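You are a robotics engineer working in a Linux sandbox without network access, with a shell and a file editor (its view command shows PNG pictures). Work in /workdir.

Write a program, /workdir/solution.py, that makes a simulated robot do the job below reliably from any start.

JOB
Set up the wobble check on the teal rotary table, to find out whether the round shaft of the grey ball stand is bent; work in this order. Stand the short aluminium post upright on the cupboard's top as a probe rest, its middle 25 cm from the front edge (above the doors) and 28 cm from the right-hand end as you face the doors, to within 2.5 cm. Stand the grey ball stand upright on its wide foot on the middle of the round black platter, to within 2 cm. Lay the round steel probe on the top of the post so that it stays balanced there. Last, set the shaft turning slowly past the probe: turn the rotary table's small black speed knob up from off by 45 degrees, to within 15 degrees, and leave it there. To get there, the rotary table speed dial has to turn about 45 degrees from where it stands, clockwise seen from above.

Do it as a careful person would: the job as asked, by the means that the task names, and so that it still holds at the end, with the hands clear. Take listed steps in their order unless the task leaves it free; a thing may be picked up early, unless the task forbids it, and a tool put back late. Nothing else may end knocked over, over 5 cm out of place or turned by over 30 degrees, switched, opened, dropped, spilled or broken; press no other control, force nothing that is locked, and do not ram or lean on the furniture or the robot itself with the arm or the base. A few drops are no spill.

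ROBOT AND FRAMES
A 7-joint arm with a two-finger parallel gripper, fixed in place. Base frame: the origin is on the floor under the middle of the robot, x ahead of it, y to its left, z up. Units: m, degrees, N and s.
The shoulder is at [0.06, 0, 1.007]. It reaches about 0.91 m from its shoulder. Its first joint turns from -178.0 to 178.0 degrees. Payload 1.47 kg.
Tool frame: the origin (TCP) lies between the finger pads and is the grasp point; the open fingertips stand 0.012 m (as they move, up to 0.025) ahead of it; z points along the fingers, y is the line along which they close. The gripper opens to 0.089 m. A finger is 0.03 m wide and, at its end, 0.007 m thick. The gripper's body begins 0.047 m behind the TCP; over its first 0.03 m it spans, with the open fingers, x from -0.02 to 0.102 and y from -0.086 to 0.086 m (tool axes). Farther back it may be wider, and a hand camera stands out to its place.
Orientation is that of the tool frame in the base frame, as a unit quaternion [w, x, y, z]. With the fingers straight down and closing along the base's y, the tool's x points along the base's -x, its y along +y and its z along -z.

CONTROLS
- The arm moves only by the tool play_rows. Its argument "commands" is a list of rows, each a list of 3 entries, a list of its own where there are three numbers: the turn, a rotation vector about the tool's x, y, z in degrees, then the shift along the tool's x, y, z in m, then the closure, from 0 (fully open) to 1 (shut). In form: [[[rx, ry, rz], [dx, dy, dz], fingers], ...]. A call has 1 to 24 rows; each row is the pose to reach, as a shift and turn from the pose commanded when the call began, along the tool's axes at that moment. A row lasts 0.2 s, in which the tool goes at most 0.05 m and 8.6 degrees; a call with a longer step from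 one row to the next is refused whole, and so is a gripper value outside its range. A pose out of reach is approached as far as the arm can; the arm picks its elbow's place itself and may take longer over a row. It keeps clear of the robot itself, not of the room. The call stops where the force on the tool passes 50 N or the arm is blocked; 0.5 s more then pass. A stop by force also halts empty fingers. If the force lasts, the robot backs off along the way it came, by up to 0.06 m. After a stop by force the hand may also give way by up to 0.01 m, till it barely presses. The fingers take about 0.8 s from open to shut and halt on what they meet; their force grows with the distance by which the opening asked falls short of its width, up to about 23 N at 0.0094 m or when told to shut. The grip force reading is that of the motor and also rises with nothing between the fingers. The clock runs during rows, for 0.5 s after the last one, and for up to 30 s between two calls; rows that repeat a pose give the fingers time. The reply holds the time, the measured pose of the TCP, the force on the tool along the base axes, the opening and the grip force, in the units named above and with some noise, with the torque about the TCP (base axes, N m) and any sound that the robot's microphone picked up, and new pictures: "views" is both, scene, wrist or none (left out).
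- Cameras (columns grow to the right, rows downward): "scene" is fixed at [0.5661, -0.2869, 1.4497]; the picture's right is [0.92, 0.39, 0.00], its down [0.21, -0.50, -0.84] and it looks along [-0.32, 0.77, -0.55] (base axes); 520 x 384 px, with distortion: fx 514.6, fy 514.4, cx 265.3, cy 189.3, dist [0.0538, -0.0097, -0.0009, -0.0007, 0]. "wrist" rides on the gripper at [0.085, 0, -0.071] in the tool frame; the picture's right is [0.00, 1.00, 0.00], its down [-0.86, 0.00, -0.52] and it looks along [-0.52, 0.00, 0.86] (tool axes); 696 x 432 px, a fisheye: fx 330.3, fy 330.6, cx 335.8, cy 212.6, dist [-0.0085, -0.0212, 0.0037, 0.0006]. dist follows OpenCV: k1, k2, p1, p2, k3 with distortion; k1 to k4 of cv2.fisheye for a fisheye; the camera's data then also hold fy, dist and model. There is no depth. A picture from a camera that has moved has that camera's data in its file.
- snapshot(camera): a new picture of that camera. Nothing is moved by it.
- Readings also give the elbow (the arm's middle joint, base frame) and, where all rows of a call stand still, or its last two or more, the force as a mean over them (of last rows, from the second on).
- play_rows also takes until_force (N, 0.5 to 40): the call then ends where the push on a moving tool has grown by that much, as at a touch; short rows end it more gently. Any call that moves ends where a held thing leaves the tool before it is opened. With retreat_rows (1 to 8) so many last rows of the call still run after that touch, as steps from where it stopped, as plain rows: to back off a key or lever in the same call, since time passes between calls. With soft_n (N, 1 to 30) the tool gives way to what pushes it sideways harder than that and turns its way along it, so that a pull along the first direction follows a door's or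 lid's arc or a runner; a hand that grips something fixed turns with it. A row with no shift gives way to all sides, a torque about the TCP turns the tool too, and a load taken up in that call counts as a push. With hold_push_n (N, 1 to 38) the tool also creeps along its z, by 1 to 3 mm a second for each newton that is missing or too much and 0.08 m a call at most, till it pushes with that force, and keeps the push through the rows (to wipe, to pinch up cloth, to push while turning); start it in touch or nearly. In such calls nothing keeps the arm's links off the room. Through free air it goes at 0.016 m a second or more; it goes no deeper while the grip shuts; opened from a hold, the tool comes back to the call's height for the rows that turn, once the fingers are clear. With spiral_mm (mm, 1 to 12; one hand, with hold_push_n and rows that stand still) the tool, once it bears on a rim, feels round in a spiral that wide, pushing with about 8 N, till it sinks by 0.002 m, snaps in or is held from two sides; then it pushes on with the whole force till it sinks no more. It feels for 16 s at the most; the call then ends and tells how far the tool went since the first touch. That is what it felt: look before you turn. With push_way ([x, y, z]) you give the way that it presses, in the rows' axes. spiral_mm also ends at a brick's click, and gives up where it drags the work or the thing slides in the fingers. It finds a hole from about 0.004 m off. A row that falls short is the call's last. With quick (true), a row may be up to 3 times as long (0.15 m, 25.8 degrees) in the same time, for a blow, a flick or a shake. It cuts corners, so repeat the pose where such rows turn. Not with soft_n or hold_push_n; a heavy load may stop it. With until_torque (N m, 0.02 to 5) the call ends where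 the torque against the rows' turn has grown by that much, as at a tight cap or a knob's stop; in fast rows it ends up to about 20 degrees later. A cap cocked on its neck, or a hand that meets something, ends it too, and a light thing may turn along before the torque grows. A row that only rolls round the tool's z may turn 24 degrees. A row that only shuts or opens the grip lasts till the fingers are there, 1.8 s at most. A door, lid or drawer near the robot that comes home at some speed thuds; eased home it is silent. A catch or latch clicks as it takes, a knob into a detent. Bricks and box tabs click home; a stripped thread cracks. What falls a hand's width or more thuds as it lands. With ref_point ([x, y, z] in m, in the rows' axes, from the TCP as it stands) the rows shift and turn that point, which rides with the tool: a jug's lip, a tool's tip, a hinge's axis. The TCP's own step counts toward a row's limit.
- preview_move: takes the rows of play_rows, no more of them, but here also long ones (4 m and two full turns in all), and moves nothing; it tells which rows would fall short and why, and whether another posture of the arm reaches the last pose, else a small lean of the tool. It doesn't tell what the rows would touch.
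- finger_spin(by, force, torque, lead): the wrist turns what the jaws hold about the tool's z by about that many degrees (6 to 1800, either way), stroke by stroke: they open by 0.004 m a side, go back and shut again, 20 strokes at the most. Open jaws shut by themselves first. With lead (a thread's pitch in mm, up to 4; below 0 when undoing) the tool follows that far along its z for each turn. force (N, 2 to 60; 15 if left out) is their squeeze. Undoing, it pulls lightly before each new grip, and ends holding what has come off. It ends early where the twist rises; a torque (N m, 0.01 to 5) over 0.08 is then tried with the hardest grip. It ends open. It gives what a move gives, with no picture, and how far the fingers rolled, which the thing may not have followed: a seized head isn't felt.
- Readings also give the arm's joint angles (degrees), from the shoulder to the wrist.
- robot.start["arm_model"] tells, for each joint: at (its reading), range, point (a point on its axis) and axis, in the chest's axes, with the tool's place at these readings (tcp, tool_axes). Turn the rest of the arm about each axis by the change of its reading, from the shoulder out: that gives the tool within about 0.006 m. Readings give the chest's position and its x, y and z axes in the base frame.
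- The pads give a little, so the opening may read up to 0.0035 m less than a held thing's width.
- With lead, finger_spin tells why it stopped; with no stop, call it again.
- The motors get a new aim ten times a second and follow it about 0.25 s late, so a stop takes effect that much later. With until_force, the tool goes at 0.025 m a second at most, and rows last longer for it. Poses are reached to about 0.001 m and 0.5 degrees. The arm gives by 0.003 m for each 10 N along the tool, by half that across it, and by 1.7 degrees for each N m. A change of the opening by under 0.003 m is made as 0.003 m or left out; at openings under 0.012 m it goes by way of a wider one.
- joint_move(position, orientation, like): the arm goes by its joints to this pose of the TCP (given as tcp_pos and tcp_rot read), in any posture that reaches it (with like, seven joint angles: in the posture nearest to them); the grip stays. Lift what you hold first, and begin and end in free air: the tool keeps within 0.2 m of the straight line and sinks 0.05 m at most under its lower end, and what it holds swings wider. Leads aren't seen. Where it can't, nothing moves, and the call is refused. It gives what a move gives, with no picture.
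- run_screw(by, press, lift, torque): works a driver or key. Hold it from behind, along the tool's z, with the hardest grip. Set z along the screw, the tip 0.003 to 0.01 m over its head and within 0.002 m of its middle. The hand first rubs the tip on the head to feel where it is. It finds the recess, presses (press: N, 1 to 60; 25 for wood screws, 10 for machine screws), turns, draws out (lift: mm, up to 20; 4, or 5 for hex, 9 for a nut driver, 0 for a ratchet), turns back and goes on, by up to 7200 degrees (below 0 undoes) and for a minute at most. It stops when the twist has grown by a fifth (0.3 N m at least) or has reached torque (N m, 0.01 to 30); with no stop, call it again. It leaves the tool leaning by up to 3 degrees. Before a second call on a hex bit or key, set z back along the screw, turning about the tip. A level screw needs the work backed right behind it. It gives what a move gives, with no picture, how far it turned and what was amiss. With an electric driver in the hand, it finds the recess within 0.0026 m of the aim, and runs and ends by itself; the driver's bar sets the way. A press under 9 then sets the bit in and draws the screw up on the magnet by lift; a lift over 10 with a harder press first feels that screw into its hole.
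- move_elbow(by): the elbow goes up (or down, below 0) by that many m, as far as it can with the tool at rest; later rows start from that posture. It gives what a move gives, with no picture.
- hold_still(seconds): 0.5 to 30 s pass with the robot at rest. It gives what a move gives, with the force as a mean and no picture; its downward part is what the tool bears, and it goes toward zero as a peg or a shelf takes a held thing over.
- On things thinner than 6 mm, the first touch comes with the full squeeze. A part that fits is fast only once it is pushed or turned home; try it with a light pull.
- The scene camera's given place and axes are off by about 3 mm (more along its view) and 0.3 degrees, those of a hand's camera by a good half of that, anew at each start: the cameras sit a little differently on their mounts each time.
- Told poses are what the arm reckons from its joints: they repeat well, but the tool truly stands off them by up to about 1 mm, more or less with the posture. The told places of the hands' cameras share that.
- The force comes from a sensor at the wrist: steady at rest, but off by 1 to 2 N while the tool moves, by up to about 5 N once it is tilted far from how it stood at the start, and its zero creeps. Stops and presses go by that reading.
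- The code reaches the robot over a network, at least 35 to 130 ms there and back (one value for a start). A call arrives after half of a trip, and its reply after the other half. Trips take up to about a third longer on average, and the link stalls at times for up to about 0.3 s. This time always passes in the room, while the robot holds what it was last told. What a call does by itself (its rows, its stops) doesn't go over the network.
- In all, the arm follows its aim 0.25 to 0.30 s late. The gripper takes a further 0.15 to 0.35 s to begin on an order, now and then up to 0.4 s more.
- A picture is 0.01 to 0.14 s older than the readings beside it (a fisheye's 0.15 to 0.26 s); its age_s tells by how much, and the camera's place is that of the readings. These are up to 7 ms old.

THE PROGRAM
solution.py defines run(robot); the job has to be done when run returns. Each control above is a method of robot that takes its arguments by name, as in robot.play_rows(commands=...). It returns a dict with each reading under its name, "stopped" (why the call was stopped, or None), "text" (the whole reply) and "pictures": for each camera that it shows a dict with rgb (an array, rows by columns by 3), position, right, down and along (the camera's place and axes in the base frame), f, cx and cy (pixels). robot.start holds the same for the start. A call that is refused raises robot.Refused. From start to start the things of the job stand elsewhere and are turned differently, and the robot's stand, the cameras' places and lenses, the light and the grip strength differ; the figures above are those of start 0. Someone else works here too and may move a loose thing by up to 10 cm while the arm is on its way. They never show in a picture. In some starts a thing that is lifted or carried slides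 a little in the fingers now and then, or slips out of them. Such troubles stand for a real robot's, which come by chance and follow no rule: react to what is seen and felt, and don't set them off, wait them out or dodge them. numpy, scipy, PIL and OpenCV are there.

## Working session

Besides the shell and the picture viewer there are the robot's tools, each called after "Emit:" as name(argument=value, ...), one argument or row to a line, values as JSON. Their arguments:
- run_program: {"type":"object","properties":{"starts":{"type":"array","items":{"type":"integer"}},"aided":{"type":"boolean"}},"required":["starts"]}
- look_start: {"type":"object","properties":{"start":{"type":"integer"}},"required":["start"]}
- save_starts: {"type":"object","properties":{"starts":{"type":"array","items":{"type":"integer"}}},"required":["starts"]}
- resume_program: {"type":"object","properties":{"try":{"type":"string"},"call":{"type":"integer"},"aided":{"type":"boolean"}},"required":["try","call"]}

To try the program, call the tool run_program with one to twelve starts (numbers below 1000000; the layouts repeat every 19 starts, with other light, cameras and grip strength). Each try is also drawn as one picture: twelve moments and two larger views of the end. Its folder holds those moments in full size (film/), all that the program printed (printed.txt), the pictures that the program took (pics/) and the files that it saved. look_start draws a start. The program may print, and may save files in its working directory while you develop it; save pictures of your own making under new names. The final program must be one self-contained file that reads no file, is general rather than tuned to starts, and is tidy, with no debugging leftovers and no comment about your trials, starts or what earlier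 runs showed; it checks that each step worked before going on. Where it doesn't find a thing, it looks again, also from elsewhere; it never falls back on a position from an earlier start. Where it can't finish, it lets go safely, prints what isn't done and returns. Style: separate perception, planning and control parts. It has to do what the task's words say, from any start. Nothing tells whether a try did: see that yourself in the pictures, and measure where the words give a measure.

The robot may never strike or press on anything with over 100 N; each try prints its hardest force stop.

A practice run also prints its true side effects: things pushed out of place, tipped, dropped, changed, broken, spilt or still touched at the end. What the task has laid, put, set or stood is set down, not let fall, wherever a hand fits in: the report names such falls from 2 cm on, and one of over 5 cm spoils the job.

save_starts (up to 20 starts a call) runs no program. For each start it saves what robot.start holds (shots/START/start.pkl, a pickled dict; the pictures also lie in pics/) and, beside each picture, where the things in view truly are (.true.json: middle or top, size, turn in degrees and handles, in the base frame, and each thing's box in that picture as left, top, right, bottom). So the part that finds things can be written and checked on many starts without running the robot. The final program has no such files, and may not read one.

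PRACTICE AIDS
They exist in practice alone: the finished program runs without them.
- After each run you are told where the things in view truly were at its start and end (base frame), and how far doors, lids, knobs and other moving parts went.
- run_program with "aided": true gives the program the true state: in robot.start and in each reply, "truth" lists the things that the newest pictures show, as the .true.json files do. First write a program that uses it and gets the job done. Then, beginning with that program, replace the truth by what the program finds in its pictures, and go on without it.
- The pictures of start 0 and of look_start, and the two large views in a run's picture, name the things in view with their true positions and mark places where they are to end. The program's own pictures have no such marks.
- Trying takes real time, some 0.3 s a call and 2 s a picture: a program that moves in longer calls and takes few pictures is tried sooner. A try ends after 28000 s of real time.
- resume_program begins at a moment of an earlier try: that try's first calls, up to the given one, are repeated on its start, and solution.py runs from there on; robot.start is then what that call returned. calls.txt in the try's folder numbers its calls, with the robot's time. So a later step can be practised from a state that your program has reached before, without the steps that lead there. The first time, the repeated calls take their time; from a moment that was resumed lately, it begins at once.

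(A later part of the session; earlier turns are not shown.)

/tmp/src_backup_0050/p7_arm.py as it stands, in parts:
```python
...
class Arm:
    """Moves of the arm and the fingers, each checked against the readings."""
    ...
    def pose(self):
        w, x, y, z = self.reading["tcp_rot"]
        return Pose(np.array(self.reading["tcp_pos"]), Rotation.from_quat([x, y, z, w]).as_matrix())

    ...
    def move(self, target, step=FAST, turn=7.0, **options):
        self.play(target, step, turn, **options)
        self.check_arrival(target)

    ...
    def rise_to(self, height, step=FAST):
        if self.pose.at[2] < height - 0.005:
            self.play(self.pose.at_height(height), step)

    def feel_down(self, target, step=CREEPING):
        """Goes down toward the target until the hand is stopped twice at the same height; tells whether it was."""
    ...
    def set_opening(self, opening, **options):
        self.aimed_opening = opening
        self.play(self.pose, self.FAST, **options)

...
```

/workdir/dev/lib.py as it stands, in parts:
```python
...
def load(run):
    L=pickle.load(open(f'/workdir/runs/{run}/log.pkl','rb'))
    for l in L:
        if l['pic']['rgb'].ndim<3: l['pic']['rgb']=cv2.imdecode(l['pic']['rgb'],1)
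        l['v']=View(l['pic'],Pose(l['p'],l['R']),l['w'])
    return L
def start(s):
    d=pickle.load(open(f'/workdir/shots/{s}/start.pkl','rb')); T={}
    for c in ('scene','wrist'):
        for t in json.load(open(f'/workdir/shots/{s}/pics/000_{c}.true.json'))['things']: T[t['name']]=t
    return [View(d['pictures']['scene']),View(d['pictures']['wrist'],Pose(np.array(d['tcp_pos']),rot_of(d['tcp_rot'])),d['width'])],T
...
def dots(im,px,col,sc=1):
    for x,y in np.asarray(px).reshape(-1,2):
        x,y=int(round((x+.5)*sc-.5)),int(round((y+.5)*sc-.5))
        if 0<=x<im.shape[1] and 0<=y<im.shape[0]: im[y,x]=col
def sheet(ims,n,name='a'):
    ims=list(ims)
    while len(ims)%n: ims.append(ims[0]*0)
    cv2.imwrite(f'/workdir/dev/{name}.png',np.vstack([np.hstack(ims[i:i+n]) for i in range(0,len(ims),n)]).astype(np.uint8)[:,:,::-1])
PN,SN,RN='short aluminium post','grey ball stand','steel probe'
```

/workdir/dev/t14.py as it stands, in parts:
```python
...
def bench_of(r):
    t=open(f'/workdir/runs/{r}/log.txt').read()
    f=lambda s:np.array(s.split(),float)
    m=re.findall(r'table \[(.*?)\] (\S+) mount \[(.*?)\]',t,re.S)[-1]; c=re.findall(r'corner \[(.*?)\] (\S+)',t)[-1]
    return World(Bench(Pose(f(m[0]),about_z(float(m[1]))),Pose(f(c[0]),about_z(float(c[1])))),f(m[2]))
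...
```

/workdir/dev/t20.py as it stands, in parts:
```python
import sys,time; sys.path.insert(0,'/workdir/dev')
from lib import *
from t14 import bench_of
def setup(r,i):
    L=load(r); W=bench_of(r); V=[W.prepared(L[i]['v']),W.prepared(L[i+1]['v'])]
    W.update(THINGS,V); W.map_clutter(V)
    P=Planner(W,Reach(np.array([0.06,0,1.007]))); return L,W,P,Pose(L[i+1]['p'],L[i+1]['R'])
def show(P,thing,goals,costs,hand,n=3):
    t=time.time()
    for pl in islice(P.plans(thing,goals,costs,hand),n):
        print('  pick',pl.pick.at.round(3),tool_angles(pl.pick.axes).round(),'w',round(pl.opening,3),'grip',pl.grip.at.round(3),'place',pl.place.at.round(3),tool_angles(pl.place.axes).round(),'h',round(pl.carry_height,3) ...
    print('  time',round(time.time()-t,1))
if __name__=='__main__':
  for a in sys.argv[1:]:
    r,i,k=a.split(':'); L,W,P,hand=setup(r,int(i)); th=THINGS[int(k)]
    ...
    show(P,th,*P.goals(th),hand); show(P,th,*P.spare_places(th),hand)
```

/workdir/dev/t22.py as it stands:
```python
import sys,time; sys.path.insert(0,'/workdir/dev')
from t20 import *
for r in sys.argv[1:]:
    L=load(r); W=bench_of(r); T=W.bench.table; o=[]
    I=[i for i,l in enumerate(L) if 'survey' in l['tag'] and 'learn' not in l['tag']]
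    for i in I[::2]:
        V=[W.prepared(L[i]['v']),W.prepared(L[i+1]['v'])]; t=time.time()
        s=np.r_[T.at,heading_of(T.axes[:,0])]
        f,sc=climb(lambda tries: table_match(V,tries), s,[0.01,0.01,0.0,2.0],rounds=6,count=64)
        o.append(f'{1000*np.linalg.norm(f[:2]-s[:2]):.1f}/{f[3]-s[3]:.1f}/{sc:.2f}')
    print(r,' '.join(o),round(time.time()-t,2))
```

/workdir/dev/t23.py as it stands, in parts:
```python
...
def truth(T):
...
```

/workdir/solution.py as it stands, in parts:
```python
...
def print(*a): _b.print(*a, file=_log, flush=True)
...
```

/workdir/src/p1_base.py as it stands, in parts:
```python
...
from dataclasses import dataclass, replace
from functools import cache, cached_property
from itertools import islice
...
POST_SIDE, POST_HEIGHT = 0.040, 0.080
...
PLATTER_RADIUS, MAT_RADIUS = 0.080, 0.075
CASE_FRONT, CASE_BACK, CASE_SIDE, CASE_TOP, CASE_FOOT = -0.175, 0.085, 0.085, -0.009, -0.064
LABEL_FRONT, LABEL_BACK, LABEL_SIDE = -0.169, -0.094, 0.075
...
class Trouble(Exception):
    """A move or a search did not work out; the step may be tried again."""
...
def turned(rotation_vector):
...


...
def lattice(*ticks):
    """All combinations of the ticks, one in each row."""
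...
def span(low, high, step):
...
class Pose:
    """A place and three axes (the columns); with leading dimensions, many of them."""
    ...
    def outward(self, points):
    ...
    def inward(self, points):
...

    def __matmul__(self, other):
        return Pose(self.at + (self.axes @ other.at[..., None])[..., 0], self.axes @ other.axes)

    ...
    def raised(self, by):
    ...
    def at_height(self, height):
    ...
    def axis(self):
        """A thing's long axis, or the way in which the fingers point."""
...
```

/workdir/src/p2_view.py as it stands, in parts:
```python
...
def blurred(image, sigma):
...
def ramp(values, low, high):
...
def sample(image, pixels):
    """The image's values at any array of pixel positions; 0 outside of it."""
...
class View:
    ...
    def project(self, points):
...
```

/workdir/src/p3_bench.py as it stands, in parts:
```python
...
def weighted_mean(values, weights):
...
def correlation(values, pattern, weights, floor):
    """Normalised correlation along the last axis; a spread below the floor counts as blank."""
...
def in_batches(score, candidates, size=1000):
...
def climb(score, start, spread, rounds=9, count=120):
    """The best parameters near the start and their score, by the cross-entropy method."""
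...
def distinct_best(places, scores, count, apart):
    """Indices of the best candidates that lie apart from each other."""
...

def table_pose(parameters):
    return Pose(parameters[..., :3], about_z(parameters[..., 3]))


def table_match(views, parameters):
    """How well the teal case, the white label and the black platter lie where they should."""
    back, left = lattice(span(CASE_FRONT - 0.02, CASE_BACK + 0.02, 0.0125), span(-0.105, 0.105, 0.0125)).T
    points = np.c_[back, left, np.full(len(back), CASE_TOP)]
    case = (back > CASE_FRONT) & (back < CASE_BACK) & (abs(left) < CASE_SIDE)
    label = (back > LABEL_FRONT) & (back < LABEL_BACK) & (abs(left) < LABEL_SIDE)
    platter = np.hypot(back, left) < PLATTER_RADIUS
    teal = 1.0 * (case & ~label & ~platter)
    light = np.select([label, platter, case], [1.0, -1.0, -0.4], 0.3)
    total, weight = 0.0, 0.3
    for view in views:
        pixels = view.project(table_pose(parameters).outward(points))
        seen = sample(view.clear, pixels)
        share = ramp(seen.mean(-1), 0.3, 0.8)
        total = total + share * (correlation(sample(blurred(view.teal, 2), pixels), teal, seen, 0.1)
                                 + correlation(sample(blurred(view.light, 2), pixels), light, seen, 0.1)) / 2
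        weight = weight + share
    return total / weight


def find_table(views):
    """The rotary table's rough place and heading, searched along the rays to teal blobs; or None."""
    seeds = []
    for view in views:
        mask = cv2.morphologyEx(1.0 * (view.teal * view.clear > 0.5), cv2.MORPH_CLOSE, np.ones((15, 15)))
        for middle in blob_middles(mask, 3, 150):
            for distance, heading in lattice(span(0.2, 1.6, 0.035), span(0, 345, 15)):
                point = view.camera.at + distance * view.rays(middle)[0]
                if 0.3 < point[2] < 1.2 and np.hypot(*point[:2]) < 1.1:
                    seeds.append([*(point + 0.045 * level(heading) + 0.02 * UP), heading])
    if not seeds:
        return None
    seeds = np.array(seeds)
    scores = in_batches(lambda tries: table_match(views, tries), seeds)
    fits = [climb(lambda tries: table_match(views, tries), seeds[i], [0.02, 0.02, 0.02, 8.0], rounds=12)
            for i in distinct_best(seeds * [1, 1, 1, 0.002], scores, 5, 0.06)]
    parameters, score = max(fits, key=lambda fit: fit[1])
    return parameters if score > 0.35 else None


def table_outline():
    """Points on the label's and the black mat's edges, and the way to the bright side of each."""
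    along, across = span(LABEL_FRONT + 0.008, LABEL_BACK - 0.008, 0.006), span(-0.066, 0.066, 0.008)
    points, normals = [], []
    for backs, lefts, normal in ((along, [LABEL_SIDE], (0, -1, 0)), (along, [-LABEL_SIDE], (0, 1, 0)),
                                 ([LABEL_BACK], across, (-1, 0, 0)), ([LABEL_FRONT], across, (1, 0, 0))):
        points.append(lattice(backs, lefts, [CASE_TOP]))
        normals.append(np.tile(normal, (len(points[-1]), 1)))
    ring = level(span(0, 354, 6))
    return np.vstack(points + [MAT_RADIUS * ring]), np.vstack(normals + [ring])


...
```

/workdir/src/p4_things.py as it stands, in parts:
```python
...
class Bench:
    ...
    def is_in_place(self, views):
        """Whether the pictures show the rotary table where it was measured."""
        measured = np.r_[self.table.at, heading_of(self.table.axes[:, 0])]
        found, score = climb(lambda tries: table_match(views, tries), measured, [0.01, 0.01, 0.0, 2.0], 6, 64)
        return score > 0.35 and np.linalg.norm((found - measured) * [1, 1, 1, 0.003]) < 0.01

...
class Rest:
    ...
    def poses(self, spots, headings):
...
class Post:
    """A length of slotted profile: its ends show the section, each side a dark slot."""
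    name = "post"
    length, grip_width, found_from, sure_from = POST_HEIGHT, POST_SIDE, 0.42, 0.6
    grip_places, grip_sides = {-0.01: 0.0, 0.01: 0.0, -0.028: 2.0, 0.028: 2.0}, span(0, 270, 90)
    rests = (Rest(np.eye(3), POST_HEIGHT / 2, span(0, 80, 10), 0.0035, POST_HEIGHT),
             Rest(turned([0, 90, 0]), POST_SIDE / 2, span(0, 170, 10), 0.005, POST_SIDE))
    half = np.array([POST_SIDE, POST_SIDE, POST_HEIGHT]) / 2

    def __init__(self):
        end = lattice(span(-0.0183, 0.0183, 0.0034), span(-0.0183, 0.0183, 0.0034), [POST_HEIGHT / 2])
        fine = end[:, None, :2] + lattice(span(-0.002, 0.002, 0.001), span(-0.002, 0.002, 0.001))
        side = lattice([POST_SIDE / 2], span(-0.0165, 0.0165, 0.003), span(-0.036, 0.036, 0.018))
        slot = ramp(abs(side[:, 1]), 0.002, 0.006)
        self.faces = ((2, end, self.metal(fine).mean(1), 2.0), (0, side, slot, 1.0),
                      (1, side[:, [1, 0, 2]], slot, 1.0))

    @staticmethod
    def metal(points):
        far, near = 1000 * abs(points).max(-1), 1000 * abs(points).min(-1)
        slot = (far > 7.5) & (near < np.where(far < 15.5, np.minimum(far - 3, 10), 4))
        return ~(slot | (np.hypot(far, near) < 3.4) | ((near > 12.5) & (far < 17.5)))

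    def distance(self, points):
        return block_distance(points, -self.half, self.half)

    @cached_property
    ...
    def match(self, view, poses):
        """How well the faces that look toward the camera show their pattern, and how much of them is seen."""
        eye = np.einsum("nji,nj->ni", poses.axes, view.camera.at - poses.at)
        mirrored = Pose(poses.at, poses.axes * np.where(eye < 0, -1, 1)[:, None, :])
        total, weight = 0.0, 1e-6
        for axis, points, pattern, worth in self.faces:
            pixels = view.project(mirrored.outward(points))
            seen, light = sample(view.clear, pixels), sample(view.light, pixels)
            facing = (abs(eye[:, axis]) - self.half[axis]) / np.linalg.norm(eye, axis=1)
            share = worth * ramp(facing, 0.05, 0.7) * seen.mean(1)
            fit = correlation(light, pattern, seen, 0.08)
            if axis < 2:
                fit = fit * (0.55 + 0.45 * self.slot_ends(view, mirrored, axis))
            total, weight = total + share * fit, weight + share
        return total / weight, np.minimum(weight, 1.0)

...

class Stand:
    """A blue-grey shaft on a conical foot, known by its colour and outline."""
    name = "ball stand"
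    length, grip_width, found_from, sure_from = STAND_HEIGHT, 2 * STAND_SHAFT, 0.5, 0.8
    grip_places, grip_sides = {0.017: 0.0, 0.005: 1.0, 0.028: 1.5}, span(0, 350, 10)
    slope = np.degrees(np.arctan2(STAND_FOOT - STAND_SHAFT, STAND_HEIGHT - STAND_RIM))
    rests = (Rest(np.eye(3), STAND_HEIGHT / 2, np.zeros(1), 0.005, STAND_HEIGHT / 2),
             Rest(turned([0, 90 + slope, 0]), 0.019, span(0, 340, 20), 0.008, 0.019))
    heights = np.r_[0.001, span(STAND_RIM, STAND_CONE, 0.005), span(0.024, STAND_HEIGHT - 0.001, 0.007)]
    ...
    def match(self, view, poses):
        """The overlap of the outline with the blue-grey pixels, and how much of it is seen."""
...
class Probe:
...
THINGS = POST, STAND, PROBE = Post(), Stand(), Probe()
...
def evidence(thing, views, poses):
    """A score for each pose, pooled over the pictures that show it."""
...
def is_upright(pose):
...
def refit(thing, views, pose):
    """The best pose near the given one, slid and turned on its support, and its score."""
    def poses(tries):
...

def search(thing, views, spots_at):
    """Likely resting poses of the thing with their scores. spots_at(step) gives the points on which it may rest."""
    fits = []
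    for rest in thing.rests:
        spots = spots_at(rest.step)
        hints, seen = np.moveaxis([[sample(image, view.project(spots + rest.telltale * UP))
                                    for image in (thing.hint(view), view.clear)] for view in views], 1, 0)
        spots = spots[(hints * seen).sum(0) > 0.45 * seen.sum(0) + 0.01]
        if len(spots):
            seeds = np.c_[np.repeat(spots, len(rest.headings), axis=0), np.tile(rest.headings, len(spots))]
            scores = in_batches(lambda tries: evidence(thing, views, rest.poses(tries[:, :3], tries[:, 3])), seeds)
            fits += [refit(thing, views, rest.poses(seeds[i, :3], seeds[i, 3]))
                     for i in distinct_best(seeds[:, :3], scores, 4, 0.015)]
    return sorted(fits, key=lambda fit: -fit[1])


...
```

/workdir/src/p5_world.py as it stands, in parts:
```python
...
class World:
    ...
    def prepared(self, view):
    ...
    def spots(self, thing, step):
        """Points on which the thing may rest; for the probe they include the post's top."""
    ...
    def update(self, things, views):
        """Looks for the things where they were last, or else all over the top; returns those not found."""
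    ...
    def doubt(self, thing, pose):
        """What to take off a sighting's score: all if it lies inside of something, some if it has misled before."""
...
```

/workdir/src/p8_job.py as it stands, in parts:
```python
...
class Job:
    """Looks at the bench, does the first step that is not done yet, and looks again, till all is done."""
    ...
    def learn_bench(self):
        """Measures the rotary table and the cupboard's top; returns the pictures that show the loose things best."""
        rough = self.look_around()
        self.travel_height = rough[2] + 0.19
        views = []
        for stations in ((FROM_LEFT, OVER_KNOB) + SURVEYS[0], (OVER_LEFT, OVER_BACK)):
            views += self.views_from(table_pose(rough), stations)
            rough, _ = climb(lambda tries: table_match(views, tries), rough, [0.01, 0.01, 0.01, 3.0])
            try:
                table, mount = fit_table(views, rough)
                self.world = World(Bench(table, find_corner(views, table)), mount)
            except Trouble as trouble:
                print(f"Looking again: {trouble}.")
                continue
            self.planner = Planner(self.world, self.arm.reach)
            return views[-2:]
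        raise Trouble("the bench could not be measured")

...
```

```bash
cd /workdir; python3 - <<'EOF'
s=open('src/p3_bench.py').read()
a=s.index('def table_match'); b=s.index('def find_table')
s=s[:a]+'''def over_case(back, left):
    return (back > CASE_FRONT) & (back < CASE_BACK) & (abs(left) < CASE_SIDE)


def table_match(views, parameters):
    """How well the teal case with its side walls, the white label and the black platter lie where they should."""
    points = lattice(span(CASE_FRONT - 0.03, CASE_BACK + 0.03, 0.0125), span(-0.115, 0.115, 0.0125), [CASE_TOP])
    tables, (back, left, _) = table_pose(parameters), points.T
    label = (back > LABEL_FRONT) & (back < LABEL_BACK) & (abs(left) < LABEL_SIDE)
    platter = np.hypot(back, left) < PLATTER_RADIUS
    total, weight = 0.0, 0.3
    for view in views:
        eye = tables.viewpoint(view.camera.at).astype(np.float32)[:, None]
        slant = (points.astype(np.float32) - eye)[..., :2] / np.maximum(eye[..., 2:] - CASE_TOP, 0.01)
        case = np.any([over_case(back + depth * slant[..., 0], left + depth * slant[..., 1])
                       for depth in span(0.0, CASE_TOP - CASE_FOOT, 0.02)], axis=0)
        teal = 1.0 * (case & ~label & ~platter)
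        light = np.where(label, 1.0, np.where(platter, -1.0, np.where(case, -0.4, 0.3)))
        pixels = view.project(tables.outward(points))
        seen = sample(view.clear, pixels)
        share = ramp(seen.mean(-1), 0.3, 0.8)
        total = total + share * (correlation(sample(blurred(view.teal, 2), pixels), teal, seen, 0.1)
                                 + correlation(sample(blurred(view.light, 2), pixels), light, seen, 0.1)) / 2
        weight = weight + share
    return total / weight


'''+s[b:]
open('src/p3_bench.py','w').write(s)
def sub(f,a,b,n=1):
    s=open(f).read(); assert s.count(a)>=1,(f,a); open(f,'w').write(s.replace(a,b,n))
sub('src/p1_base.py','''    def __matmul__(self, other):''','''    def viewpoint(self, eye):
        """One point in the frame of each of many poses."""
        return np.einsum("nji,nj->ni", self.axes, eye - self.at)

    def __matmul__(self, other):''')
sub('src/p4_things.py','''eye = np.einsum("nji,nj->ni", poses.axes, view.camera.at - poses.at)''','''eye = poses.viewpoint(view.camera.at)''')
sub('src/p4_things.py','''        case = (back > CASE_FRONT) & (back < CASE_BACK) & (abs(left) < CASE_SIDE)
        return np.select([np.hypot(back, left) < PLATTER_RADIUS, case],''','''        return np.select([np.hypot(back, left) < PLATTER_RADIUS, over_case(back, left)],''')
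EOF
python3 dev/t23.py; python3 dev/t22.py 013_start100 013_start111 014_start117
```

```text
0:10mm/-92/0.53!! 1:8mm/-1/0.68 2:9mm/-0/0.68 3:7mm/-4/0.68 4:6mm/0/0.68 5:8mm/-92/0.57!! 6:3mm/2/0.67 7:3mm/0/0.68 8:5mm/1/0.66 9:11mm/-90/0.44!! 10:16mm/-0/0.59 11:8mm/0/0.67 12:4mm/1/0.67 13:8mm/-90/0.52!! 14:13mm/179/0.55!! 15:7mm/0/0.68 16:3mm/-2/0.69 17:4mm/-0/0.66 18:27mm/177/0.58!! 114:6mm/-95/0.56!! 300:14mm/-3/0.65 301:5mm/1/0.68 302:2mm/0/0.66 303:8mm/91/0.55!! 304:9mm/0/0.64 305:5mm/-1/0.69 306:6mm/-3/0.68 307:2mm/0/0.62 308:4mm/-0/0.66 309:5mm/1/0.69 310:17mm/-179/0.54!! 311:3mm/-1/0.67 312:5mm/-1/0.66 313:3mm/-1/0.67 314:2mm/-90/0.41!! 315:10mm/-1/0.67 316:8mm/-1/0.69 317:6mm/-89/0.56!! 318:6mm/-1/0.68 319:10mm/0/0.71 320:3mm/-0/0.68 321:7mm/176/0.55!! 322:24mm/-2/0.66 323:4mm/0/0.69 324:17mm/5/0.61 325:6mm/-88/0.58!! 326:4mm/-1/0.68 327:7mm/-0/0.69 328:4mm/0/0.67 329:9mm/-2/0.64 330:7mm/1/0.70 331:4mm/0/0.69 332:4mm/-0/0.68 333:8mm/0/0.69 334:16mm/-180/0.58!! 335:1mm/0/0.67 336:4mm/177/0.58!! 337:3mm/0/0.70 338:10mm/179/0.57!! 339:8mm/90/0.51!! 1.2
013_start100 1.1/-0.7/0.70 1.2/-0.7/0.68 1.1/-0.7/0.68 1.6/-0.6/0.68 0.1
013_start111 1.2/-0.4/0.70 0.8/-0.5/0.67 0.9/-0.6/0.67 0.9/-0.5/0.67 0.09
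014_start117 1.1/-0.5/0.71 0.9/-0.4/0.69 1.0/-0.4/0.69 1.0/-0.6/0.69 1.1/-0.5/0.68 0.9/-0.4/0.68 0.09
```

```bash
cd /workdir; python3 - <<'EOF'
s=open('src/p3_bench.py').read()
a=s.index('    seeds = np.array(seeds)\n'); b=s.index('def table_outline')
s=s[:a]+'''    seeds, score = np.array(seeds), partial(table_match, views)
    fits = []
    for i in distinct_best(seeds * [1, 1, 1, 0.002], in_batches(score, seeds), 5, 0.06):
        place, _ = climb(score, seeds[i], [0.02, 0.02, 0.02, 8.0])
        turns = place + lattice([0], [0], [0], span(0, 350, 10))       # the round platter fits at any heading
        fits.append(climb(score, turns[np.argmax(score(turns))], [0.01, 0.01, 0.01, 5.0]))
    parameters, best = max(fits, key=lambda fit: fit[1])
    return parameters if best > 0.4 else None


'''+s[b:]
open('src/p3_bench.py','w').write(s)
def sub(f,a,b,n=1):
    s=open(f).read(); assert s.count(a)>=1,(f,a); open(f,'w').write(s.replace(a,b,n))
sub('src/p1_base.py','from functools import cache, cached_property','from functools import cache, cached_property, partial')
sub('src/p4_things.py','climb(lambda tries: table_match(views, tries), measured,','climb(partial(table_match, views), measured,')
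sub('src/p8_job.py','climb(lambda tries: table_match(views, tries), rough,','climb(partial(table_match, views), rough,')
EOF
python3 dev/t23.py
```

```text
0:2mm/-0/0.66 1:9mm/-1/0.68 2:9mm/-0/0.68 3:7mm/-3/0.68 4:6mm/0/0.68 5:7mm/-0/0.70 6:3mm/2/0.67 7:3mm/0/0.68 8:5mm/1/0.66 9:6mm/-1/0.70 10:7mm/1/0.69 11:8mm/0/0.67 12:4mm/1/0.67 13:2mm/-0/0.66 14:5mm/1/0.69 15:7mm/0/0.68 16:3mm/-2/0.69 17:4mm/-0/0.66 18:15mm/-0/0.68 114:9mm/0/0.67 300:9mm/1/0.66 301:5mm/1/0.68 302:2mm/0/0.66 303:4mm/1/0.69 304:9mm/0/0.64 305:5mm/-1/0.69 306:6mm/-3/0.67 307:2mm/0/0.62 308:4mm/-0/0.66 309:5mm/1/0.69 310:4mm/0/0.67 311:3mm/-1/0.67 312:5mm/-1/0.66 313:3mm/-1/0.67 314:4mm/-1/0.67 315:9mm/-1/0.67 316:8mm/-0/0.69 317:1mm/1/0.70 318:6mm/-1/0.68 319:10mm/0/0.71 320:3mm/-0/0.68 321:3mm/-1/0.71 322:13mm/-1/0.68 323:4mm/0/0.69 324:3mm/0/0.69 325:7mm/0/0.70 326:4mm/-1/0.68 327:6mm/-0/0.69 328:4mm/0/0.67 329:8mm/-2/0.64 330:7mm/0/0.70 331:4mm/0/0.69 332:4mm/-0/0.68 333:8mm/0/0.69 334:11mm/-0/0.69 335:1mm/0/0.67 336:6mm/-1/0.69 337:3mm/0/0.70 338:4mm/-0/0.67 339:7mm/-0/0.69 1.8
```

```bash
cd /workdir; python3 - <<'EOF'
s=open('src/p3_bench.py').read()
a=s.index('    seeds, score = np.array(seeds)'); b=s.index('def table_outline')
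s=s[:a]+'''    seeds = np.array(seeds)
    scores = in_batches(partial(table_match, views), seeds)
    fits = [match_table(views, seeds[i]) for i in distinct_best(seeds * [1, 1, 1, 0.002], scores, 5, 0.06)]
    parameters, score = max(fits, key=lambda fit: fit[1])
    return parameters if score > TABLE_FOUND_FROM else None


'''+s[b:]
s=s.replace('''def find_table(views):''','''def match_table(views, start):
    """The best match near the start and its score. All headings are tried, as the round platter fits any."""
    score = partial(table_match, views)
    place, _ = climb(score, start, [0.02, 0.02, 0.02, 8.0])
    turns = place + lattice([0], [0], [0], span(0, 350, 10))
    return climb(score, turns[np.argmax(score(turns))], [0.01, 0.01, 0.01, 5.0])


def find_table(views):''')
s=s.replace('''def table_pose(parameters):
''','''TABLE_FOUND_FROM = 0.45


def table_pose(parameters):
    """The pose for a place and a heading."""
''')
open('src/p3_bench.py','w').write(s)
def sub(f,a,b,n=1):
    s=open(f).read(); assert s.count(a)>=1,(f,a); open(f,'w').write(s.replace(a,b,n))
sub('src/p4_things.py','return score > 0.35 and np.linalg.norm','return score > TABLE_FOUND_FROM and np.linalg.norm')
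sub('src/p8_job.py','climb(partial(table_match, views), rough, [0.01, 0.01, 0.01, 3.0])','match_table(views, rough)')
EOF
python3 dev/t23.py 114 303 314 339 0
for s in 117 168 206; do echo == $s; grep -E "slipped|search (ball|probe)|STOP.*left" runs/014_start$s/log.txt | sed -E 's/ q\[[^]]*\]//' | cut -c1-130 | tail -n +3; done; grep -h "search post" runs/01[34]*/log.txt | sed -E 's/ax\[[^]]*\]//g' | cut -c13-120 | head -30
```

```text
114:9mm/0/0.67 303:4mm/1/0.69 314:4mm/-1/0.67 339:7mm/-0/0.69 0:2mm/-0/0.66 1.6
== 117
62 rise_to<carry<put<bring t128.5 p[0.3638,0.3335,0.9013] a[58.0,0.0,-0.0] F[0.6,-0.2,-0.4] w0.0 STOP stopped in row 4: the held t
Trouble: the probe slipped out of the fingers.
      search probe 5s [0.362,0.329,0.833] ax[0.57,0.82,0.0] 0.88 | [0.362,0.328,0.833] ax[0.56,0.83,0.0] 0.87 | [0.393,0.473,0.833
      search probe 4s [0.436,0.319,0.833] ax[0.4,0.92,0.0] 0.90 | [0.438,0.318,0.833] ax[0.4,0.92,0.0] 0.87 | [0.436,0.318,0.833] 
== 168
      search ball stand 4s [0.567,0.243,0.913] ax[0.0,0.0,1.0] 0.78 | [0.567,0.243,0.913] ax[0.0,0.0,1.0] 0.78 | [0.565,0.244,0.91
63 rise_to<carry<put<bring t127.5 p[0.3447,0.2712,0.9049] a[47.0,0.0,0.0] F[0.2,-0.1,-0.4] w0.0 STOP stopped in row 4: the held th
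Trouble: the probe slipped out of the fingers.
      search ball stand 4s [0.567,0.243,0.913] ax[0.0,0.0,1.0] 0.79 | [0.566,0.244,0.913] ax[0.0,0.0,1.0] 0.79 | [0.566,0.244,0.91
      search probe 7s [0.339,0.271,0.826] ax[0.69,0.72,0.0] 0.79 | [0.339,0.271,0.826] ax[0.69,0.72,0.0] 0.79 | [0.35,0.283,0.826]
      search ball stand 2s [0.566,0.244,0.913] ax[0.0,0.0,1.0] 0.78 | [0.566,0.244,0.913] ax[0.0,0.0,1.0] 0.78 | [0.566,0.244,0.91
      search ball stand 2s [0.566,0.243,0.913] ax[0.0,0.0,1.0] 0.79 | [0.566,0.243,0.913] ax[0.0,0.0,1.0] 0.79 | [0.566,0.243,0.91
== 206
      search ball stand 3s [0.425,0.302,0.85] ax[0.0,0.0,1.0] 0.90 | [0.425,0.302,0.85] ax[0.0,0.0,1.0] 0.90 | [0.425,0.302,0.85] 
75 move<carry<put<bring t147.2 p[0.3808,0.2899,0.9378] a[22.0,0.0,-0.0] F[0.2,0.4,0.0] w0.0 STOP stopped in row 4: the held thing 
Trouble: the probe slipped out of the fingers.
      search probe 4s [0.36,0.279,0.827] ax[0.8,0.6,0.0] 0.82 | [0.36,0.279,0.827] ax[0.8,0.6,0.0] 0.82 | [0.359,0.28,0.827] ax[0.
93 rise_to<carry<put<bring t181.5 p[0.3588,0.2791,0.9347] a[36.0,5.0,-0.0] F[0.0,0.2,-0.2] w0.0 STOP stopped in row 7: the held th
Trouble: the probe slipped out of the fingers.
      search probe 7s [0.359,0.275,0.827] ax[0.81,0.58,0.0] 0.85 | [0.359,0.276,0.827] ax[0.81,0.58,0.0] 0.85 | [0.36,0.277,0.827]
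 post 42s [0.485,0.246,0.923]  0.87 | [0.272,0.651,0.859]  0.45 | [0.471,0.261,0.923]  0.43
 post 38s [0.514,0.244,0.923]  0.82 | [0.502,0.26,0.923]  0.38 | [0.496,0.234,0.923]  0.34
 post 42s [0.58,0.227,0.925]  0.61 | [0.39,0.304,0.841]  0.37 | [0.642,0.181,0.861]  0.35
 post 13s [0.497,0.219,0.923]  0.77 | [0.27,0.651,0.859]  0.42 | [0.479,0.229,0.923]  0.35
 post 38s [0.522,0.153,0.924]  0.79 | [0.39,0.253,0.84]  0.33 | [0.372,0.578,0.84]  0.33
 post 26s [0.519,0.277,0.922]  0.83 | [0.505,0.292,0.922]  0.38 | [0.531,0.261,0.922]  0.35
 post 35s [0.501,0.262,0.926]  0.88 | [0.274,0.653,0.862]  0.35 | [0.391,0.303,0.842]  0.34
 post 34s [0.521,0.248,0.919]  0.81 | [0.515,0.256,0.899]  0.36 | [0.388,0.305,0.835]  0.35
 post 38s [0.491,0.22,0.922]  0.80 | [0.481,0.238,0.922]  0.44 | [0.273,0.652,0.858]  0.42
 post 26s [0.526,0.221,0.923]  0.79 | [0.511,0.235,0.923]  0.46 | [0.54,0.206,0.923]  0.37
 post 24s [0.526,0.253,0.919]  0.82 | [0.391,0.304,0.835]  0.36 | [0.516,0.27,0.919]  0.34
 post 40s [0.574,0.282,0.921]  0.80 | [0.413,0.208,0.837]  0.36 | [0.556,0.275,0.921]  0.35
 post 37s [0.526,0.22,0.925]  0.78 | [0.512,0.234,0.925]  0.46 | [0.294,0.623,0.861]  0.41
 post 31s [0.532,0.31,0.924]  0.82 | [0.519,0.326,0.924]  0.38 | [0.515,0.299,0.924]  0.35
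 post 22s [0.509,0.289,0.922]  0.84 | [0.28,0.699,0.838]  0.45 | [0.493,0.302,0.922]  0.44
 post 28s [0.493,0.262,0.925]  0.77 | [0.483,0.279,0.925]  0.39 | [0.286,0.699,0.841]  0.39
 post 36s [0.5,0.291,0.924]  0.89 | [0.275,0.7,0.86]  0.40 | [0.505,0.31,0.924]  0.33
 post 32s [0.509,0.156,0.929]  0.73 | [0.496,0.171,0.929]  0.43 | [0.37,0.576,0.845]  0.35
 post 8s [0.527,0.254,0.922]  0.82 | [0.546,0.273,0.922]  0.33 | [0.478,0.515,0.858]  0.33
 post 28s [0.575,0.28,0.92]  0.76 | [0.415,0.207,0.836]  0.36 | [0.556,0.273,0.92]  0.34
 post 21s [0.575,0.282,0.928]  0.76 | [0.557,0.274,0.928]  0.33 | [0.594,0.291,0.928]  0.32
 post 38s [0.574,0.282,0.922]  0.77 | [0.116,0.364,0.858]  0.36 | [0.082,0.37,0.858]  0.35
 post 28s [0.575,0.282,0.923]  0.77 | [0.557,0.274,0.923]  0.32 | [0.324,0.413,0.859]  0.32
 post 9s [0.574,0.281,0.923]  0.76 | [0.084,0.371,0.859]  0.41 | [0.556,0.274,0.923]  0.36
```

```bash
cd /workdir; cat > dev/t24.py <<'EOF'
import sys,time,os; sys.path.insert(0,'/workdir/dev')
from t20 import *
# list survey pairs in aided runs where a thing is in no ordinary rest
for r in sorted(os.listdir('runs')):
    if r<sys.argv[1] or not os.path.exists(f'runs/{r}/log.pkl'): continue
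    L=load(r); seen=set()
    for i,l in enumerate(L):
        if 'survey' not in l['tag']: continue
        for k,(n,zs) in enumerate(((PN,(0.86,0.924,0.84,0.904,0.915,0.895)),(SN,(0.851,0.915,0.839,0.903,0.894,0.906)),(RN,(0.828,0.908,0.892,0.883)))):
            t=l['truth'].get(n)
            if t and (min(abs(t['centre'][2]-z) for z in zs)>0.0025 or (k<2 and min(abs(t['tilt']-a) for a in (0,90,103,180))>4)):
                key=(n,tuple(np.round(t['centre'],2)))
                if key not in seen: seen.add(key); print(r,i,n,t['centre'],t['yaw'],t['tilt'])
EOF
python3 dev/t24.py 006
```

```text
006_start16 15 grey ball stand [0.392, 0.326, 0.857] 169.0 18
012_start26 14 grey ball stand [0.501, 0.32, 0.905] -91.0 33
```

```bash
cd /workdir; python3 - <<'EOF'
def sub(f,a,b,n=1):
    s=open(f).read(); assert s.count(a)>=1,(f,a); open(f,'w').write(s.replace(a,b,n))
sub('src/p4_things.py','''def search(thing, views, spots_at):''','''def refit_leaning(thing, views, pose):
    """The same for a thing that may lean on something: it is free to rise and to tilt as well."""
    def poses(tries):
        return Pose(pose.at + tries[..., :3], turned(tries[..., 3:]) @ pose.axes)

    best, score = climb(lambda tries: evidence(thing, views, poses(tries)), np.zeros(6),
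                        [0.006, 0.006, 0.008, 15.0, 15.0, 15.0], rounds=16, count=240)
    return poses(best), score


def search(thing, views, spots_at):''')
EOF
cat > dev/t25.py <<'EOF'
import sys,time,os; sys.path.insert(0,'/workdir/dev')
from t20 import *
for a in sys.argv[1:]:
    r,i,k=a.split(':'); i=int(i); L=load(r); W=bench_of(r); th=THINGS[int(k)]
    V=[W.prepared(L[i]['v']),W.prepared(L[i+1]['v'])]
    t=L[i+1]['truth'].get((PN,SN,RN)[int(k)]); print(a, t and (t['centre'],t['yaw'],t['tilt']))
    for p,s in search(th,V,lambda st:W.spots(th,st))[:4]:
        t=time.time(); q,s2=refit_leaning(th,V,p)
        print('   ',p.at.round(3),p.axis.round(2),round(s,2),'->',q.at.round(3),q.axis.round(2),round(s2,2),round(time.time()-t,1))
EOF
python3 dev/t25.py 012_start26:14:1 006_start16:14:1 013_start100:6:1 013_start100:6:2 012_start25:6:0
cat > dev/hook_tight.txt <<'EOF'
# dev only: let a thing go at an awkward place beside the case or the post
_carry = Job.carry
_drops = {}
def _drop_carry(self, plan, goal):
    arm, th, b = self.arm, plan.thing, self.world.bench
    if _drops.get(th.name, 0) < _DROPS[th.name] and is_upright(plan.start) == is_upright(goal) and any(np.linalg.norm((goal.at - g)[:2]) < 0.02 for g in (b.post_goal, b.table.at)):
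        _drops[th.name] = _drops.get(th.name, 0) + 1
        (b0, b1), (l0, l1) = _AREA[th.name]
        spot = b.table.outward(np.array([_rng.uniform(b0, b1), _rng.uniform(l0, l1), 0.0]))
        there = plan.place
        there = Pose(there.at + (spot - goal.at) * [1, 1, 0], there.axes).at_height(plan.carry_height)
        arm.rise_to(plan.carry_height, Arm.CARRYING); arm.move(there, Arm.CARRYING)
        if th is not PROBE: arm.feel_down(there.raised(-0.025), Arm.GUARDED)
        print('FORCED', th.name, b.table.inward(spot).round(3)[:2])
        arm.held = None; arm.set_opening(th.grip_width + 0.012)
        raise Trouble(f"the {th.name} slipped out of the fingers")
    return _carry(self, plan, goal)
Job.carry = _drop_carry
def _hook(job, r):
    global _rng, _DROPS
    _rng = np.random.default_rng(int(np.asarray(r.start['pictures']['scene']['rgb']).sum()))
    job.ROUNDS = 14
_DROPS = {'post': 0, 'ball stand': 1, 'probe': 1}
_AREA = {'post': ((-0.06, 0.04), (0.075, 0.11)), 'ball stand': ((-0.12, -0.03), (0.075, 0.115)), 'probe': ((-0.12, -0.02), (0.085, 0.13))}
EOF
```

```text
012_start26:14:1 ([0.501, 0.32, 0.905], -91.0, 33)
    [0.504 0.309 0.906] [0. 0. 1.] 0.63 -> [0.501 0.32  0.904] [-0.11  0.56  0.82] 0.86 1.4
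    [0.504 0.308 0.906] [0. 0. 1.] 0.63 -> [0.501 0.32  0.904] [-0.11  0.56  0.82] 0.86 1.3
    [0.518 0.301 0.894] [ 0.84 -0.49 -0.23] 0.57 -> [0.521 0.309 0.864] [ 0.67  0.07 -0.74] 0.76 1.4
    [0.507 0.299 0.903] [ 0.54 -0.81 -0.23] 0.56 -> [0.514 0.307 0.858] [ 0.38 -0.03 -0.93] 0.74 1.3
006_start16:14:1 ([0.392, 0.326, 0.857], 169.0, 18)
    [0.399 0.332 0.837] [ 0.73  0.64 -0.23] 0.53 -> [0.392 0.328 0.861] [ 0.6   0.54 -0.59] 0.64 1.3
    [0.396 0.322 0.837] [-0.17 -0.96 -0.23] 0.51 -> [0.413 0.33  0.753] [ 0.25 -0.44 -0.86] 0.6 1.3
    [0.395 0.322 0.837] [-0.2  -0.95 -0.23] 0.51 -> [0.414 0.327 0.748] [ 0.27 -0.43 -0.86] 0.61 1.4
    [0.393 0.362 0.849] [0. 0. 1.] 0.49 -> [0.409 0.344 0.768] [-0.8  -0.09  0.6 ] 0.57 1.3
013_start100:6:1 None
    [0.404 0.365 0.85 ] [0. 0. 1.] 0.95 -> [0.404 0.365 0.85 ] [ 0.01 -0.    1.  ] 0.95 1.3
    [0.404 0.366 0.85 ] [0. 0. 1.] 0.95 -> [0.404 0.365 0.85 ] [0.01 0.01 1.  ] 0.95 1.4
    [0.404 0.365 0.85 ] [0. 0. 1.] 0.95 -> [0.404 0.366 0.85 ] [0.01 0.   1.  ] 0.95 1.4
    [0.404 0.366 0.85 ] [0. 0. 1.] 0.95 -> [0.404 0.366 0.85 ] [0.02 0.   1.  ] 0.95 1.4
013_start100:6:2 None
    [0.341 0.381 0.826] [0.15 0.99 0.  ] 0.86 -> [0.341 0.38  0.829] [0.15 0.99 0.06] 0.88 0.2
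    [0.341 0.381 0.826] [0.15 0.99 0.  ] 0.86 -> [0.341 0.38  0.829] [0.15 0.99 0.05] 0.88 0.2
    [0.342 0.382 0.826] [0.12 0.99 0.  ] 0.85 -> [0.341 0.38  0.829] [0.15 0.99 0.06] 0.88 0.2
    [0.476 0.519 0.826] [-0.07  1.    0.  ] 0.4 -> [0.477 0.513 0.819] [-0.02  0.96 -0.28] 0.44 0.2
012_start25:6:0 ([0.586, 0.374, 0.84], 32.0, 90)
    [0.391 0.304 0.839] [ 1.   -0.01  0.  ] 0.36 -> [0.387 0.304 0.83 ] [ 0.99 -0.   -0.1 ] 0.43 0.1
    [0.482 0.514 0.859] [0. 0. 1.] 0.32 -> [0.479 0.507 0.856] [0.06 0.32 0.94] 0.37 0.1
    [0.611 0.372 0.839] [0.08 1.   0.  ] 0.32 -> [0.611 0.374 0.838] [0.04 0.99 0.13] 0.34 0.1
    [0.399 0.594 0.839] [0.08 1.   0.  ] 0.27 -> [0.398 0.585 0.845] [ 0.05  0.97 -0.23] 0.36 0.1
```

```bash
cd /workdir; python3 dev/t25.py 006_start16:15:1 | head -3; cat > dev/t26.py <<'EOF'
import sys,time,os; sys.path.insert(0,'/workdir/dev')
from t20 import *
r='012_start25'; L=load(r); W=bench_of(r); ims=[]
V=[W.prepared(L[i]['v']) for i in range(6,12)]
W.update([POST],V[2:4]); p=W.poses[POST]; print(p.at,p.axis)
for v in V:
    print(np.round(POST.match(v,p[None]),2).ravel(), round(refit(POST,[v],p)[1],2))
    c=v.project(p.at).astype(int); im=np.pad(np.clip(v.rgb*1.4,0,255),((70,70),(70,70),(0,0)))[c[1]:c[1]+140,c[0]:c[0]+140]
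    im=cv2.resize(im,None,fx=3,fy=3,interpolation=cv2.INTER_CUBIC); dots(im,v.project(p.outward(lattice([-.02,.02],[-.02,.02],span(-.04,.04,.004))))-c+70,(255,0,0),3); ims.append(np.clip(im,0,255))
sheet(ims,3)
EOF
python3 dev/t26.py
```

```text
006_start16:15:1 ([0.392, 0.326, 0.857], 169.0, 18)
    [0.388 0.321 0.849] [0. 0. 1.] 0.74 -> [0.391 0.326 0.853] [0.16 0.27 0.95] 0.93 1.4
    [0.388 0.321 0.849] [0. 0. 1.] 0.74 -> [0.391 0.326 0.853] [0.16 0.27 0.95] 0.93 1.4Traceback (most recent call last):
  File "/workdir/dev/t26.py", line 5, in <module>
    W.update([POST],V[2:4]); p=W.poses[POST]; print(p.at,p.axis)
                               ~~~~~~~^^^^^^
KeyError: <S.Post object at 0x7f29b67001a0>
```

View /workdir/dev/a.png

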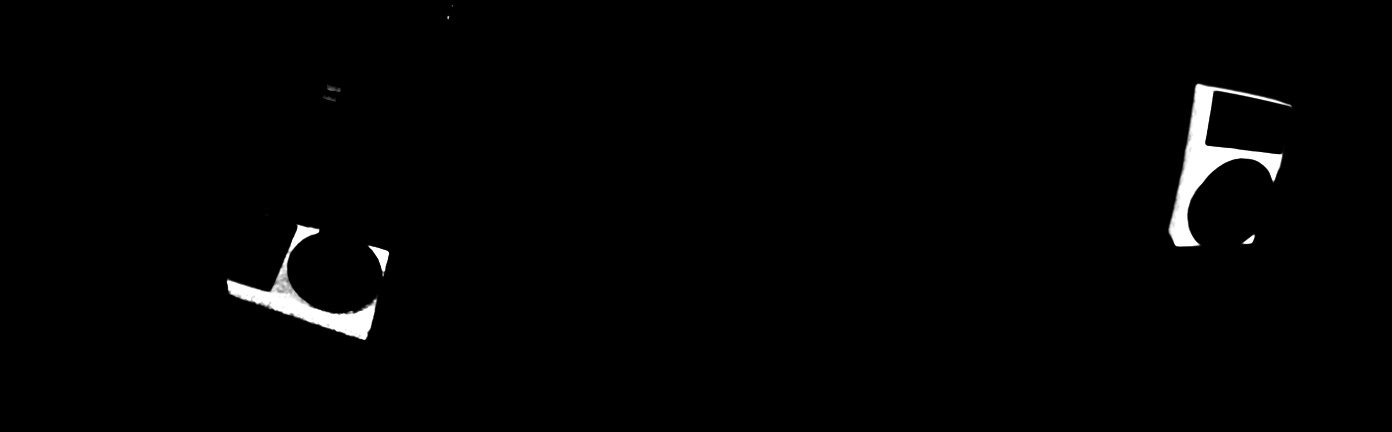

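```bash
cd /workdir; sed -i 's/W.update(\[POST\],V\[2:4\])/W.update([POST],V[4:6])/' dev/t26.py; python3 dev/t26.py
```

```text
[0.58574333 0.37502272 0.8393    ] [5.36363104e-02 9.98560537e-01 2.22044605e-16]
[-0.05  1.  ] 0.17
[0.51 1.  ] 0.57
[0.02 1.  ] 0.13
[0.34 1.  ] 0.45
[0.32 0.06] 0.17
[0.67 1.  ] 0.7
```

View /workdir/dev/a.png

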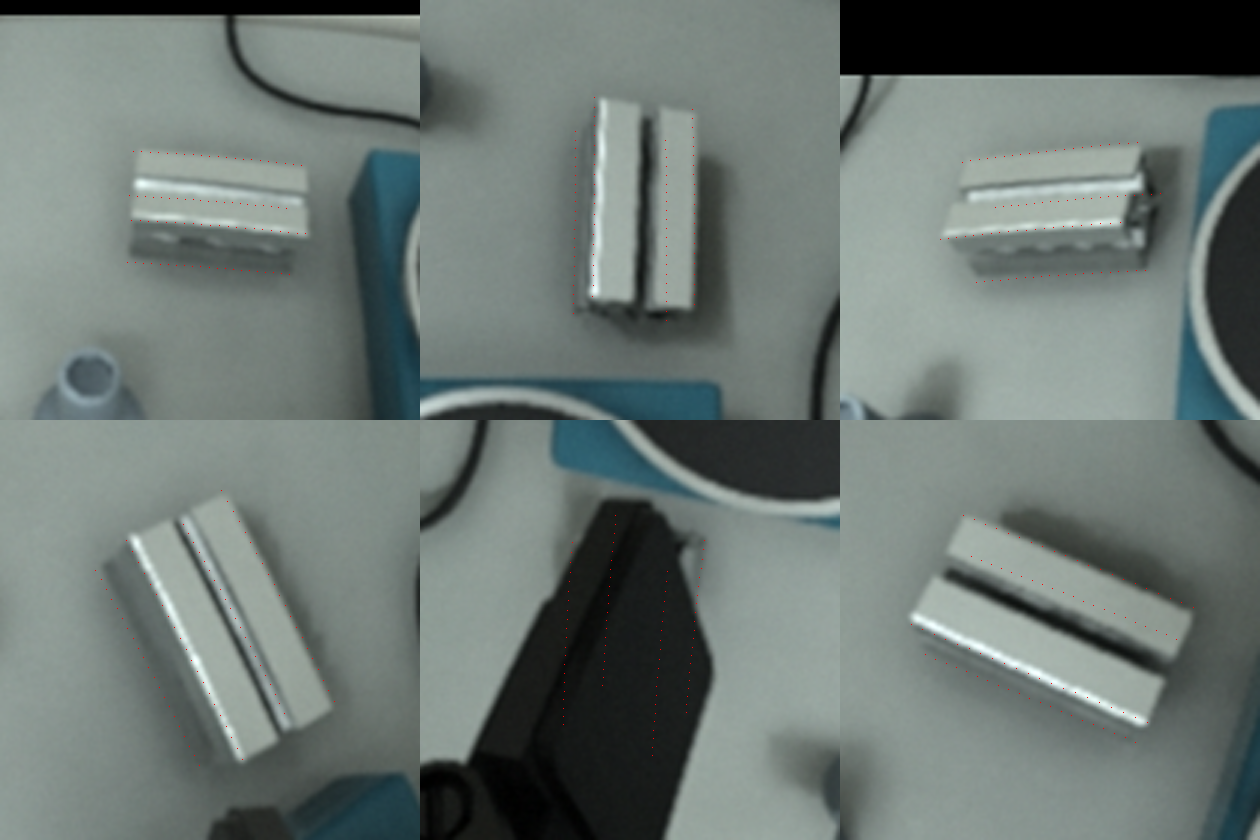

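```bash
cd /workdir; cat > dev/t27.py <<'EOF'
import sys,time,os,pickle; sys.path.insert(0,'/workdir/dev')
from t20 import *
from multiprocessing import Pool
def pairs():
    out=[]
    for r in sorted(os.listdir('runs')):
        if not ('009'<r<'013') or not os.path.exists(f'runs/{r}/log.pkl'): continue
        L=load(r); I=[i for i,l in enumerate(L) if 'survey' in l['tag'] and 'learn' not in l['tag']][::2]; seen={}
        for i in I:
            t=L[i+1]['truth'].get(PN)
            key=(tuple(np.round(t['centre'],2)),tuple(L[i]['p'].round(1)))
            if abs(t['tilt']-90)<5 and key not in seen: seen[key]=1; out.append((r,i))
    return out+[('009_start19',2),('007_start1',2),('008_start9',2),('008_start14',2),('007_start2',2),('006_start16',2)]
def one(a):
    r,i=a; L=load(r); W=bench_of(r); V=[W.prepared(L[i]['v']),W.prepared(L[i+1]['v'])]
    c=np.array(L[i+1]['truth'][PN]['centre']); t=time.time()
    F=[(p,s) for p,s in search(POST,V,lambda st:W.spots(POST,st)) if np.isfinite(W.doubt(POST,p))]
    g=[(s,np.linalg.norm(p.at-c)) for p,s in F if np.linalg.norm(p.at-c)<0.008]; b=[s for p,s in F if np.linalg.norm(p.at-c)>0.008]
    return f"{r[4:]}:{i} z{c[2]:.2f} {g[0][0] if g else 0:.2f}({1000*g[0][1] if g else 99:.0f}) vs {max(b,default=0):.2f} {time.time()-t:.0f}s"
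if __name__=='__main__':
    cv2.setNumThreads(1)
    with Pool(2) as P: print(' | '.join(P.map(one,pairs())))
EOF
export OMP_NUM_THREADS=1 OPENBLAS_NUM_THREADS=1; python3 dev/t27.py
python3 - <<'EOF'
s=open('/workdir/src/p4_things.py').read()
a=s.index('        side = lattice([POST_SIDE / 2]'); b=s.index('    @staticmethod\n    def metal')
s=s[:a]+'''        side = lattice([POST_SIDE / 2], span(-0.0135, 0.0135, 0.003), span(-0.036, 0.036, 0.018))
        flats = ramp(abs(side[:, 1]), 0.002, 0.006)
        self.faces = ((2, end, self.metal(fine).mean(1), 2.0), (0, side, flats, 1.0),
                      (1, side[:, [1, 0, 2]], flats, 1.0))

'''+s[b:]
a=s.index('            fit = correlation(light, pattern, seen, 0.08)'); b=s.index('class Stand')
s=s[:a]+'''            if axis == 2:
                fit = correlation(light, pattern, seen, 0.08)
            else:       # the slot may be darker or brighter than the flats beside it
                alike = -abs(light - weighted_mean(light, seen * pattern ** 4)[:, None])
                fit = correlation(alike, pattern, seen, 0.04) * (0.3 + 0.7 * self.outline(view, mirrored, axis))
            total, weight = total + share * fit, weight + share
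        return total / weight, np.minimum(weight, 1.0)

    def outline(self, view, poses, axis):
        """How sharply the picture changes across the four edges of a side."""
        ends = lattice([POST_SIDE / 2], [-0.014, -0.008, 0.0, 0.008, 0.014], [-0.0415, -0.0385, 0.0385, 0.0415])
        edges = lattice([POST_SIDE / 2], [-0.03, 0.0, 0.03], [-0.022, -0.018, 0.018, 0.022])[:, [0, 2, 1]]
        light = sample(view.light, view.project(poses.outward(np.vstack([ends, edges])[:, [axis, 1 - axis, 2]])))
        return np.tanh(abs(light[:, ::2] - light[:, 1::2]) / 0.15).mean(1)


'''+s[b:]
s=s.replace("each side a dark slot.","each side a slot.")
open('/workdir/src/p4_things.py','w').write(s)
EOF
echo; python3 dev/t27.py
```

```text
start19:6 z0.84 0.61(1) vs 0.36 7s | start19:10 z0.84 0.61(0) vs 0.37 7s | start25:6 z0.84 0.62(1) vs 0.37 7s | start25:10 z0.84 0.64(1) vs 0.36 6s | start23:6 z0.84 0.61(2) vs 0.34 7s | start25:6 z0.84 0.00(99) vs 0.32 7s | start25:8 z0.84 0.00(99) vs 0.41 7s | start25:10 z0.84 0.65(1) vs 0.57 6s | start27:6 z0.84 0.61(1) vs 0.35 7s | start29:6 z0.84 0.52(2) vs 0.35 7s | start29:10 z0.84 0.59(2) vs 0.34 7s | start31:6 z0.84 0.00(99) vs 0.31 7s | start31:8 z0.84 0.00(99) vs 0.43 6s | start31:16 z0.84 0.63(3) vs 0.68 6s | start31:35 z0.84 0.56(2) vs 0.34 7s | start37:6 z0.84 0.67(2) vs 0.39 7s | start37:10 z0.84 0.52(3) vs 0.31 7s | start19:2 z0.92 0.84(1) vs 0.42 6s | start1:2 z0.92 0.73(3) vs 0.40 6s | start9:2 z0.92 0.82(4) vs 0.34 7s | start14:2 z0.92 0.78(1) vs 0.45 6s | start2:2 z0.92 0.88(1) vs 0.39 6s | start16:2 z0.92 0.75(3) vs 0.37 7s

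start19:6 z0.84 0.66(1) vs 0.34 7s | start19:10 z0.84 0.70(1) vs 0.35 8s | start25:6 z0.84 0.64(1) vs 0.29 7s | start25:10 z0.84 0.66(1) vs 0.33 7s | start23:6 z0.84 0.63(2) vs 0.30 8s | start25:6 z0.84 0.43(1) vs 0.30 7s | start25:8 z0.84 0.00(99) vs 0.37 6s | start25:10 z0.84 0.68(1) vs 0.44 5s | start27:6 z0.84 0.64(1) vs 0.32 6s | start29:6 z0.84 0.53(2) vs 0.33 7s | start29:10 z0.84 0.61(2) vs 0.32 8s | start31:6 z0.84 0.40(3) vs 0.35 7s | start31:8 z0.84 0.00(99) vs 0.37 7s | start31:16 z0.84 0.66(2) vs 0.58 6s | start31:35 z0.84 0.61(2) vs 0.36 8s | start37:6 z0.84 0.70(2) vs 0.33 6s | start37:10 z0.84 0.57(2) vs 0.28 7s | start19:2 z0.92 0.84(1) vs 0.42 7s | start1:2 z0.92 0.72(3) vs 0.40 7s | start9:2 z0.92 0.83(4) vs 0.34 8s | start14:2 z0.92 0.77(1) vs 0.43 7s | start2:2 z0.92 0.89(1) vs 0.40 7s | start16:2 z0.92 0.75(3) vs 0.40 7s
```

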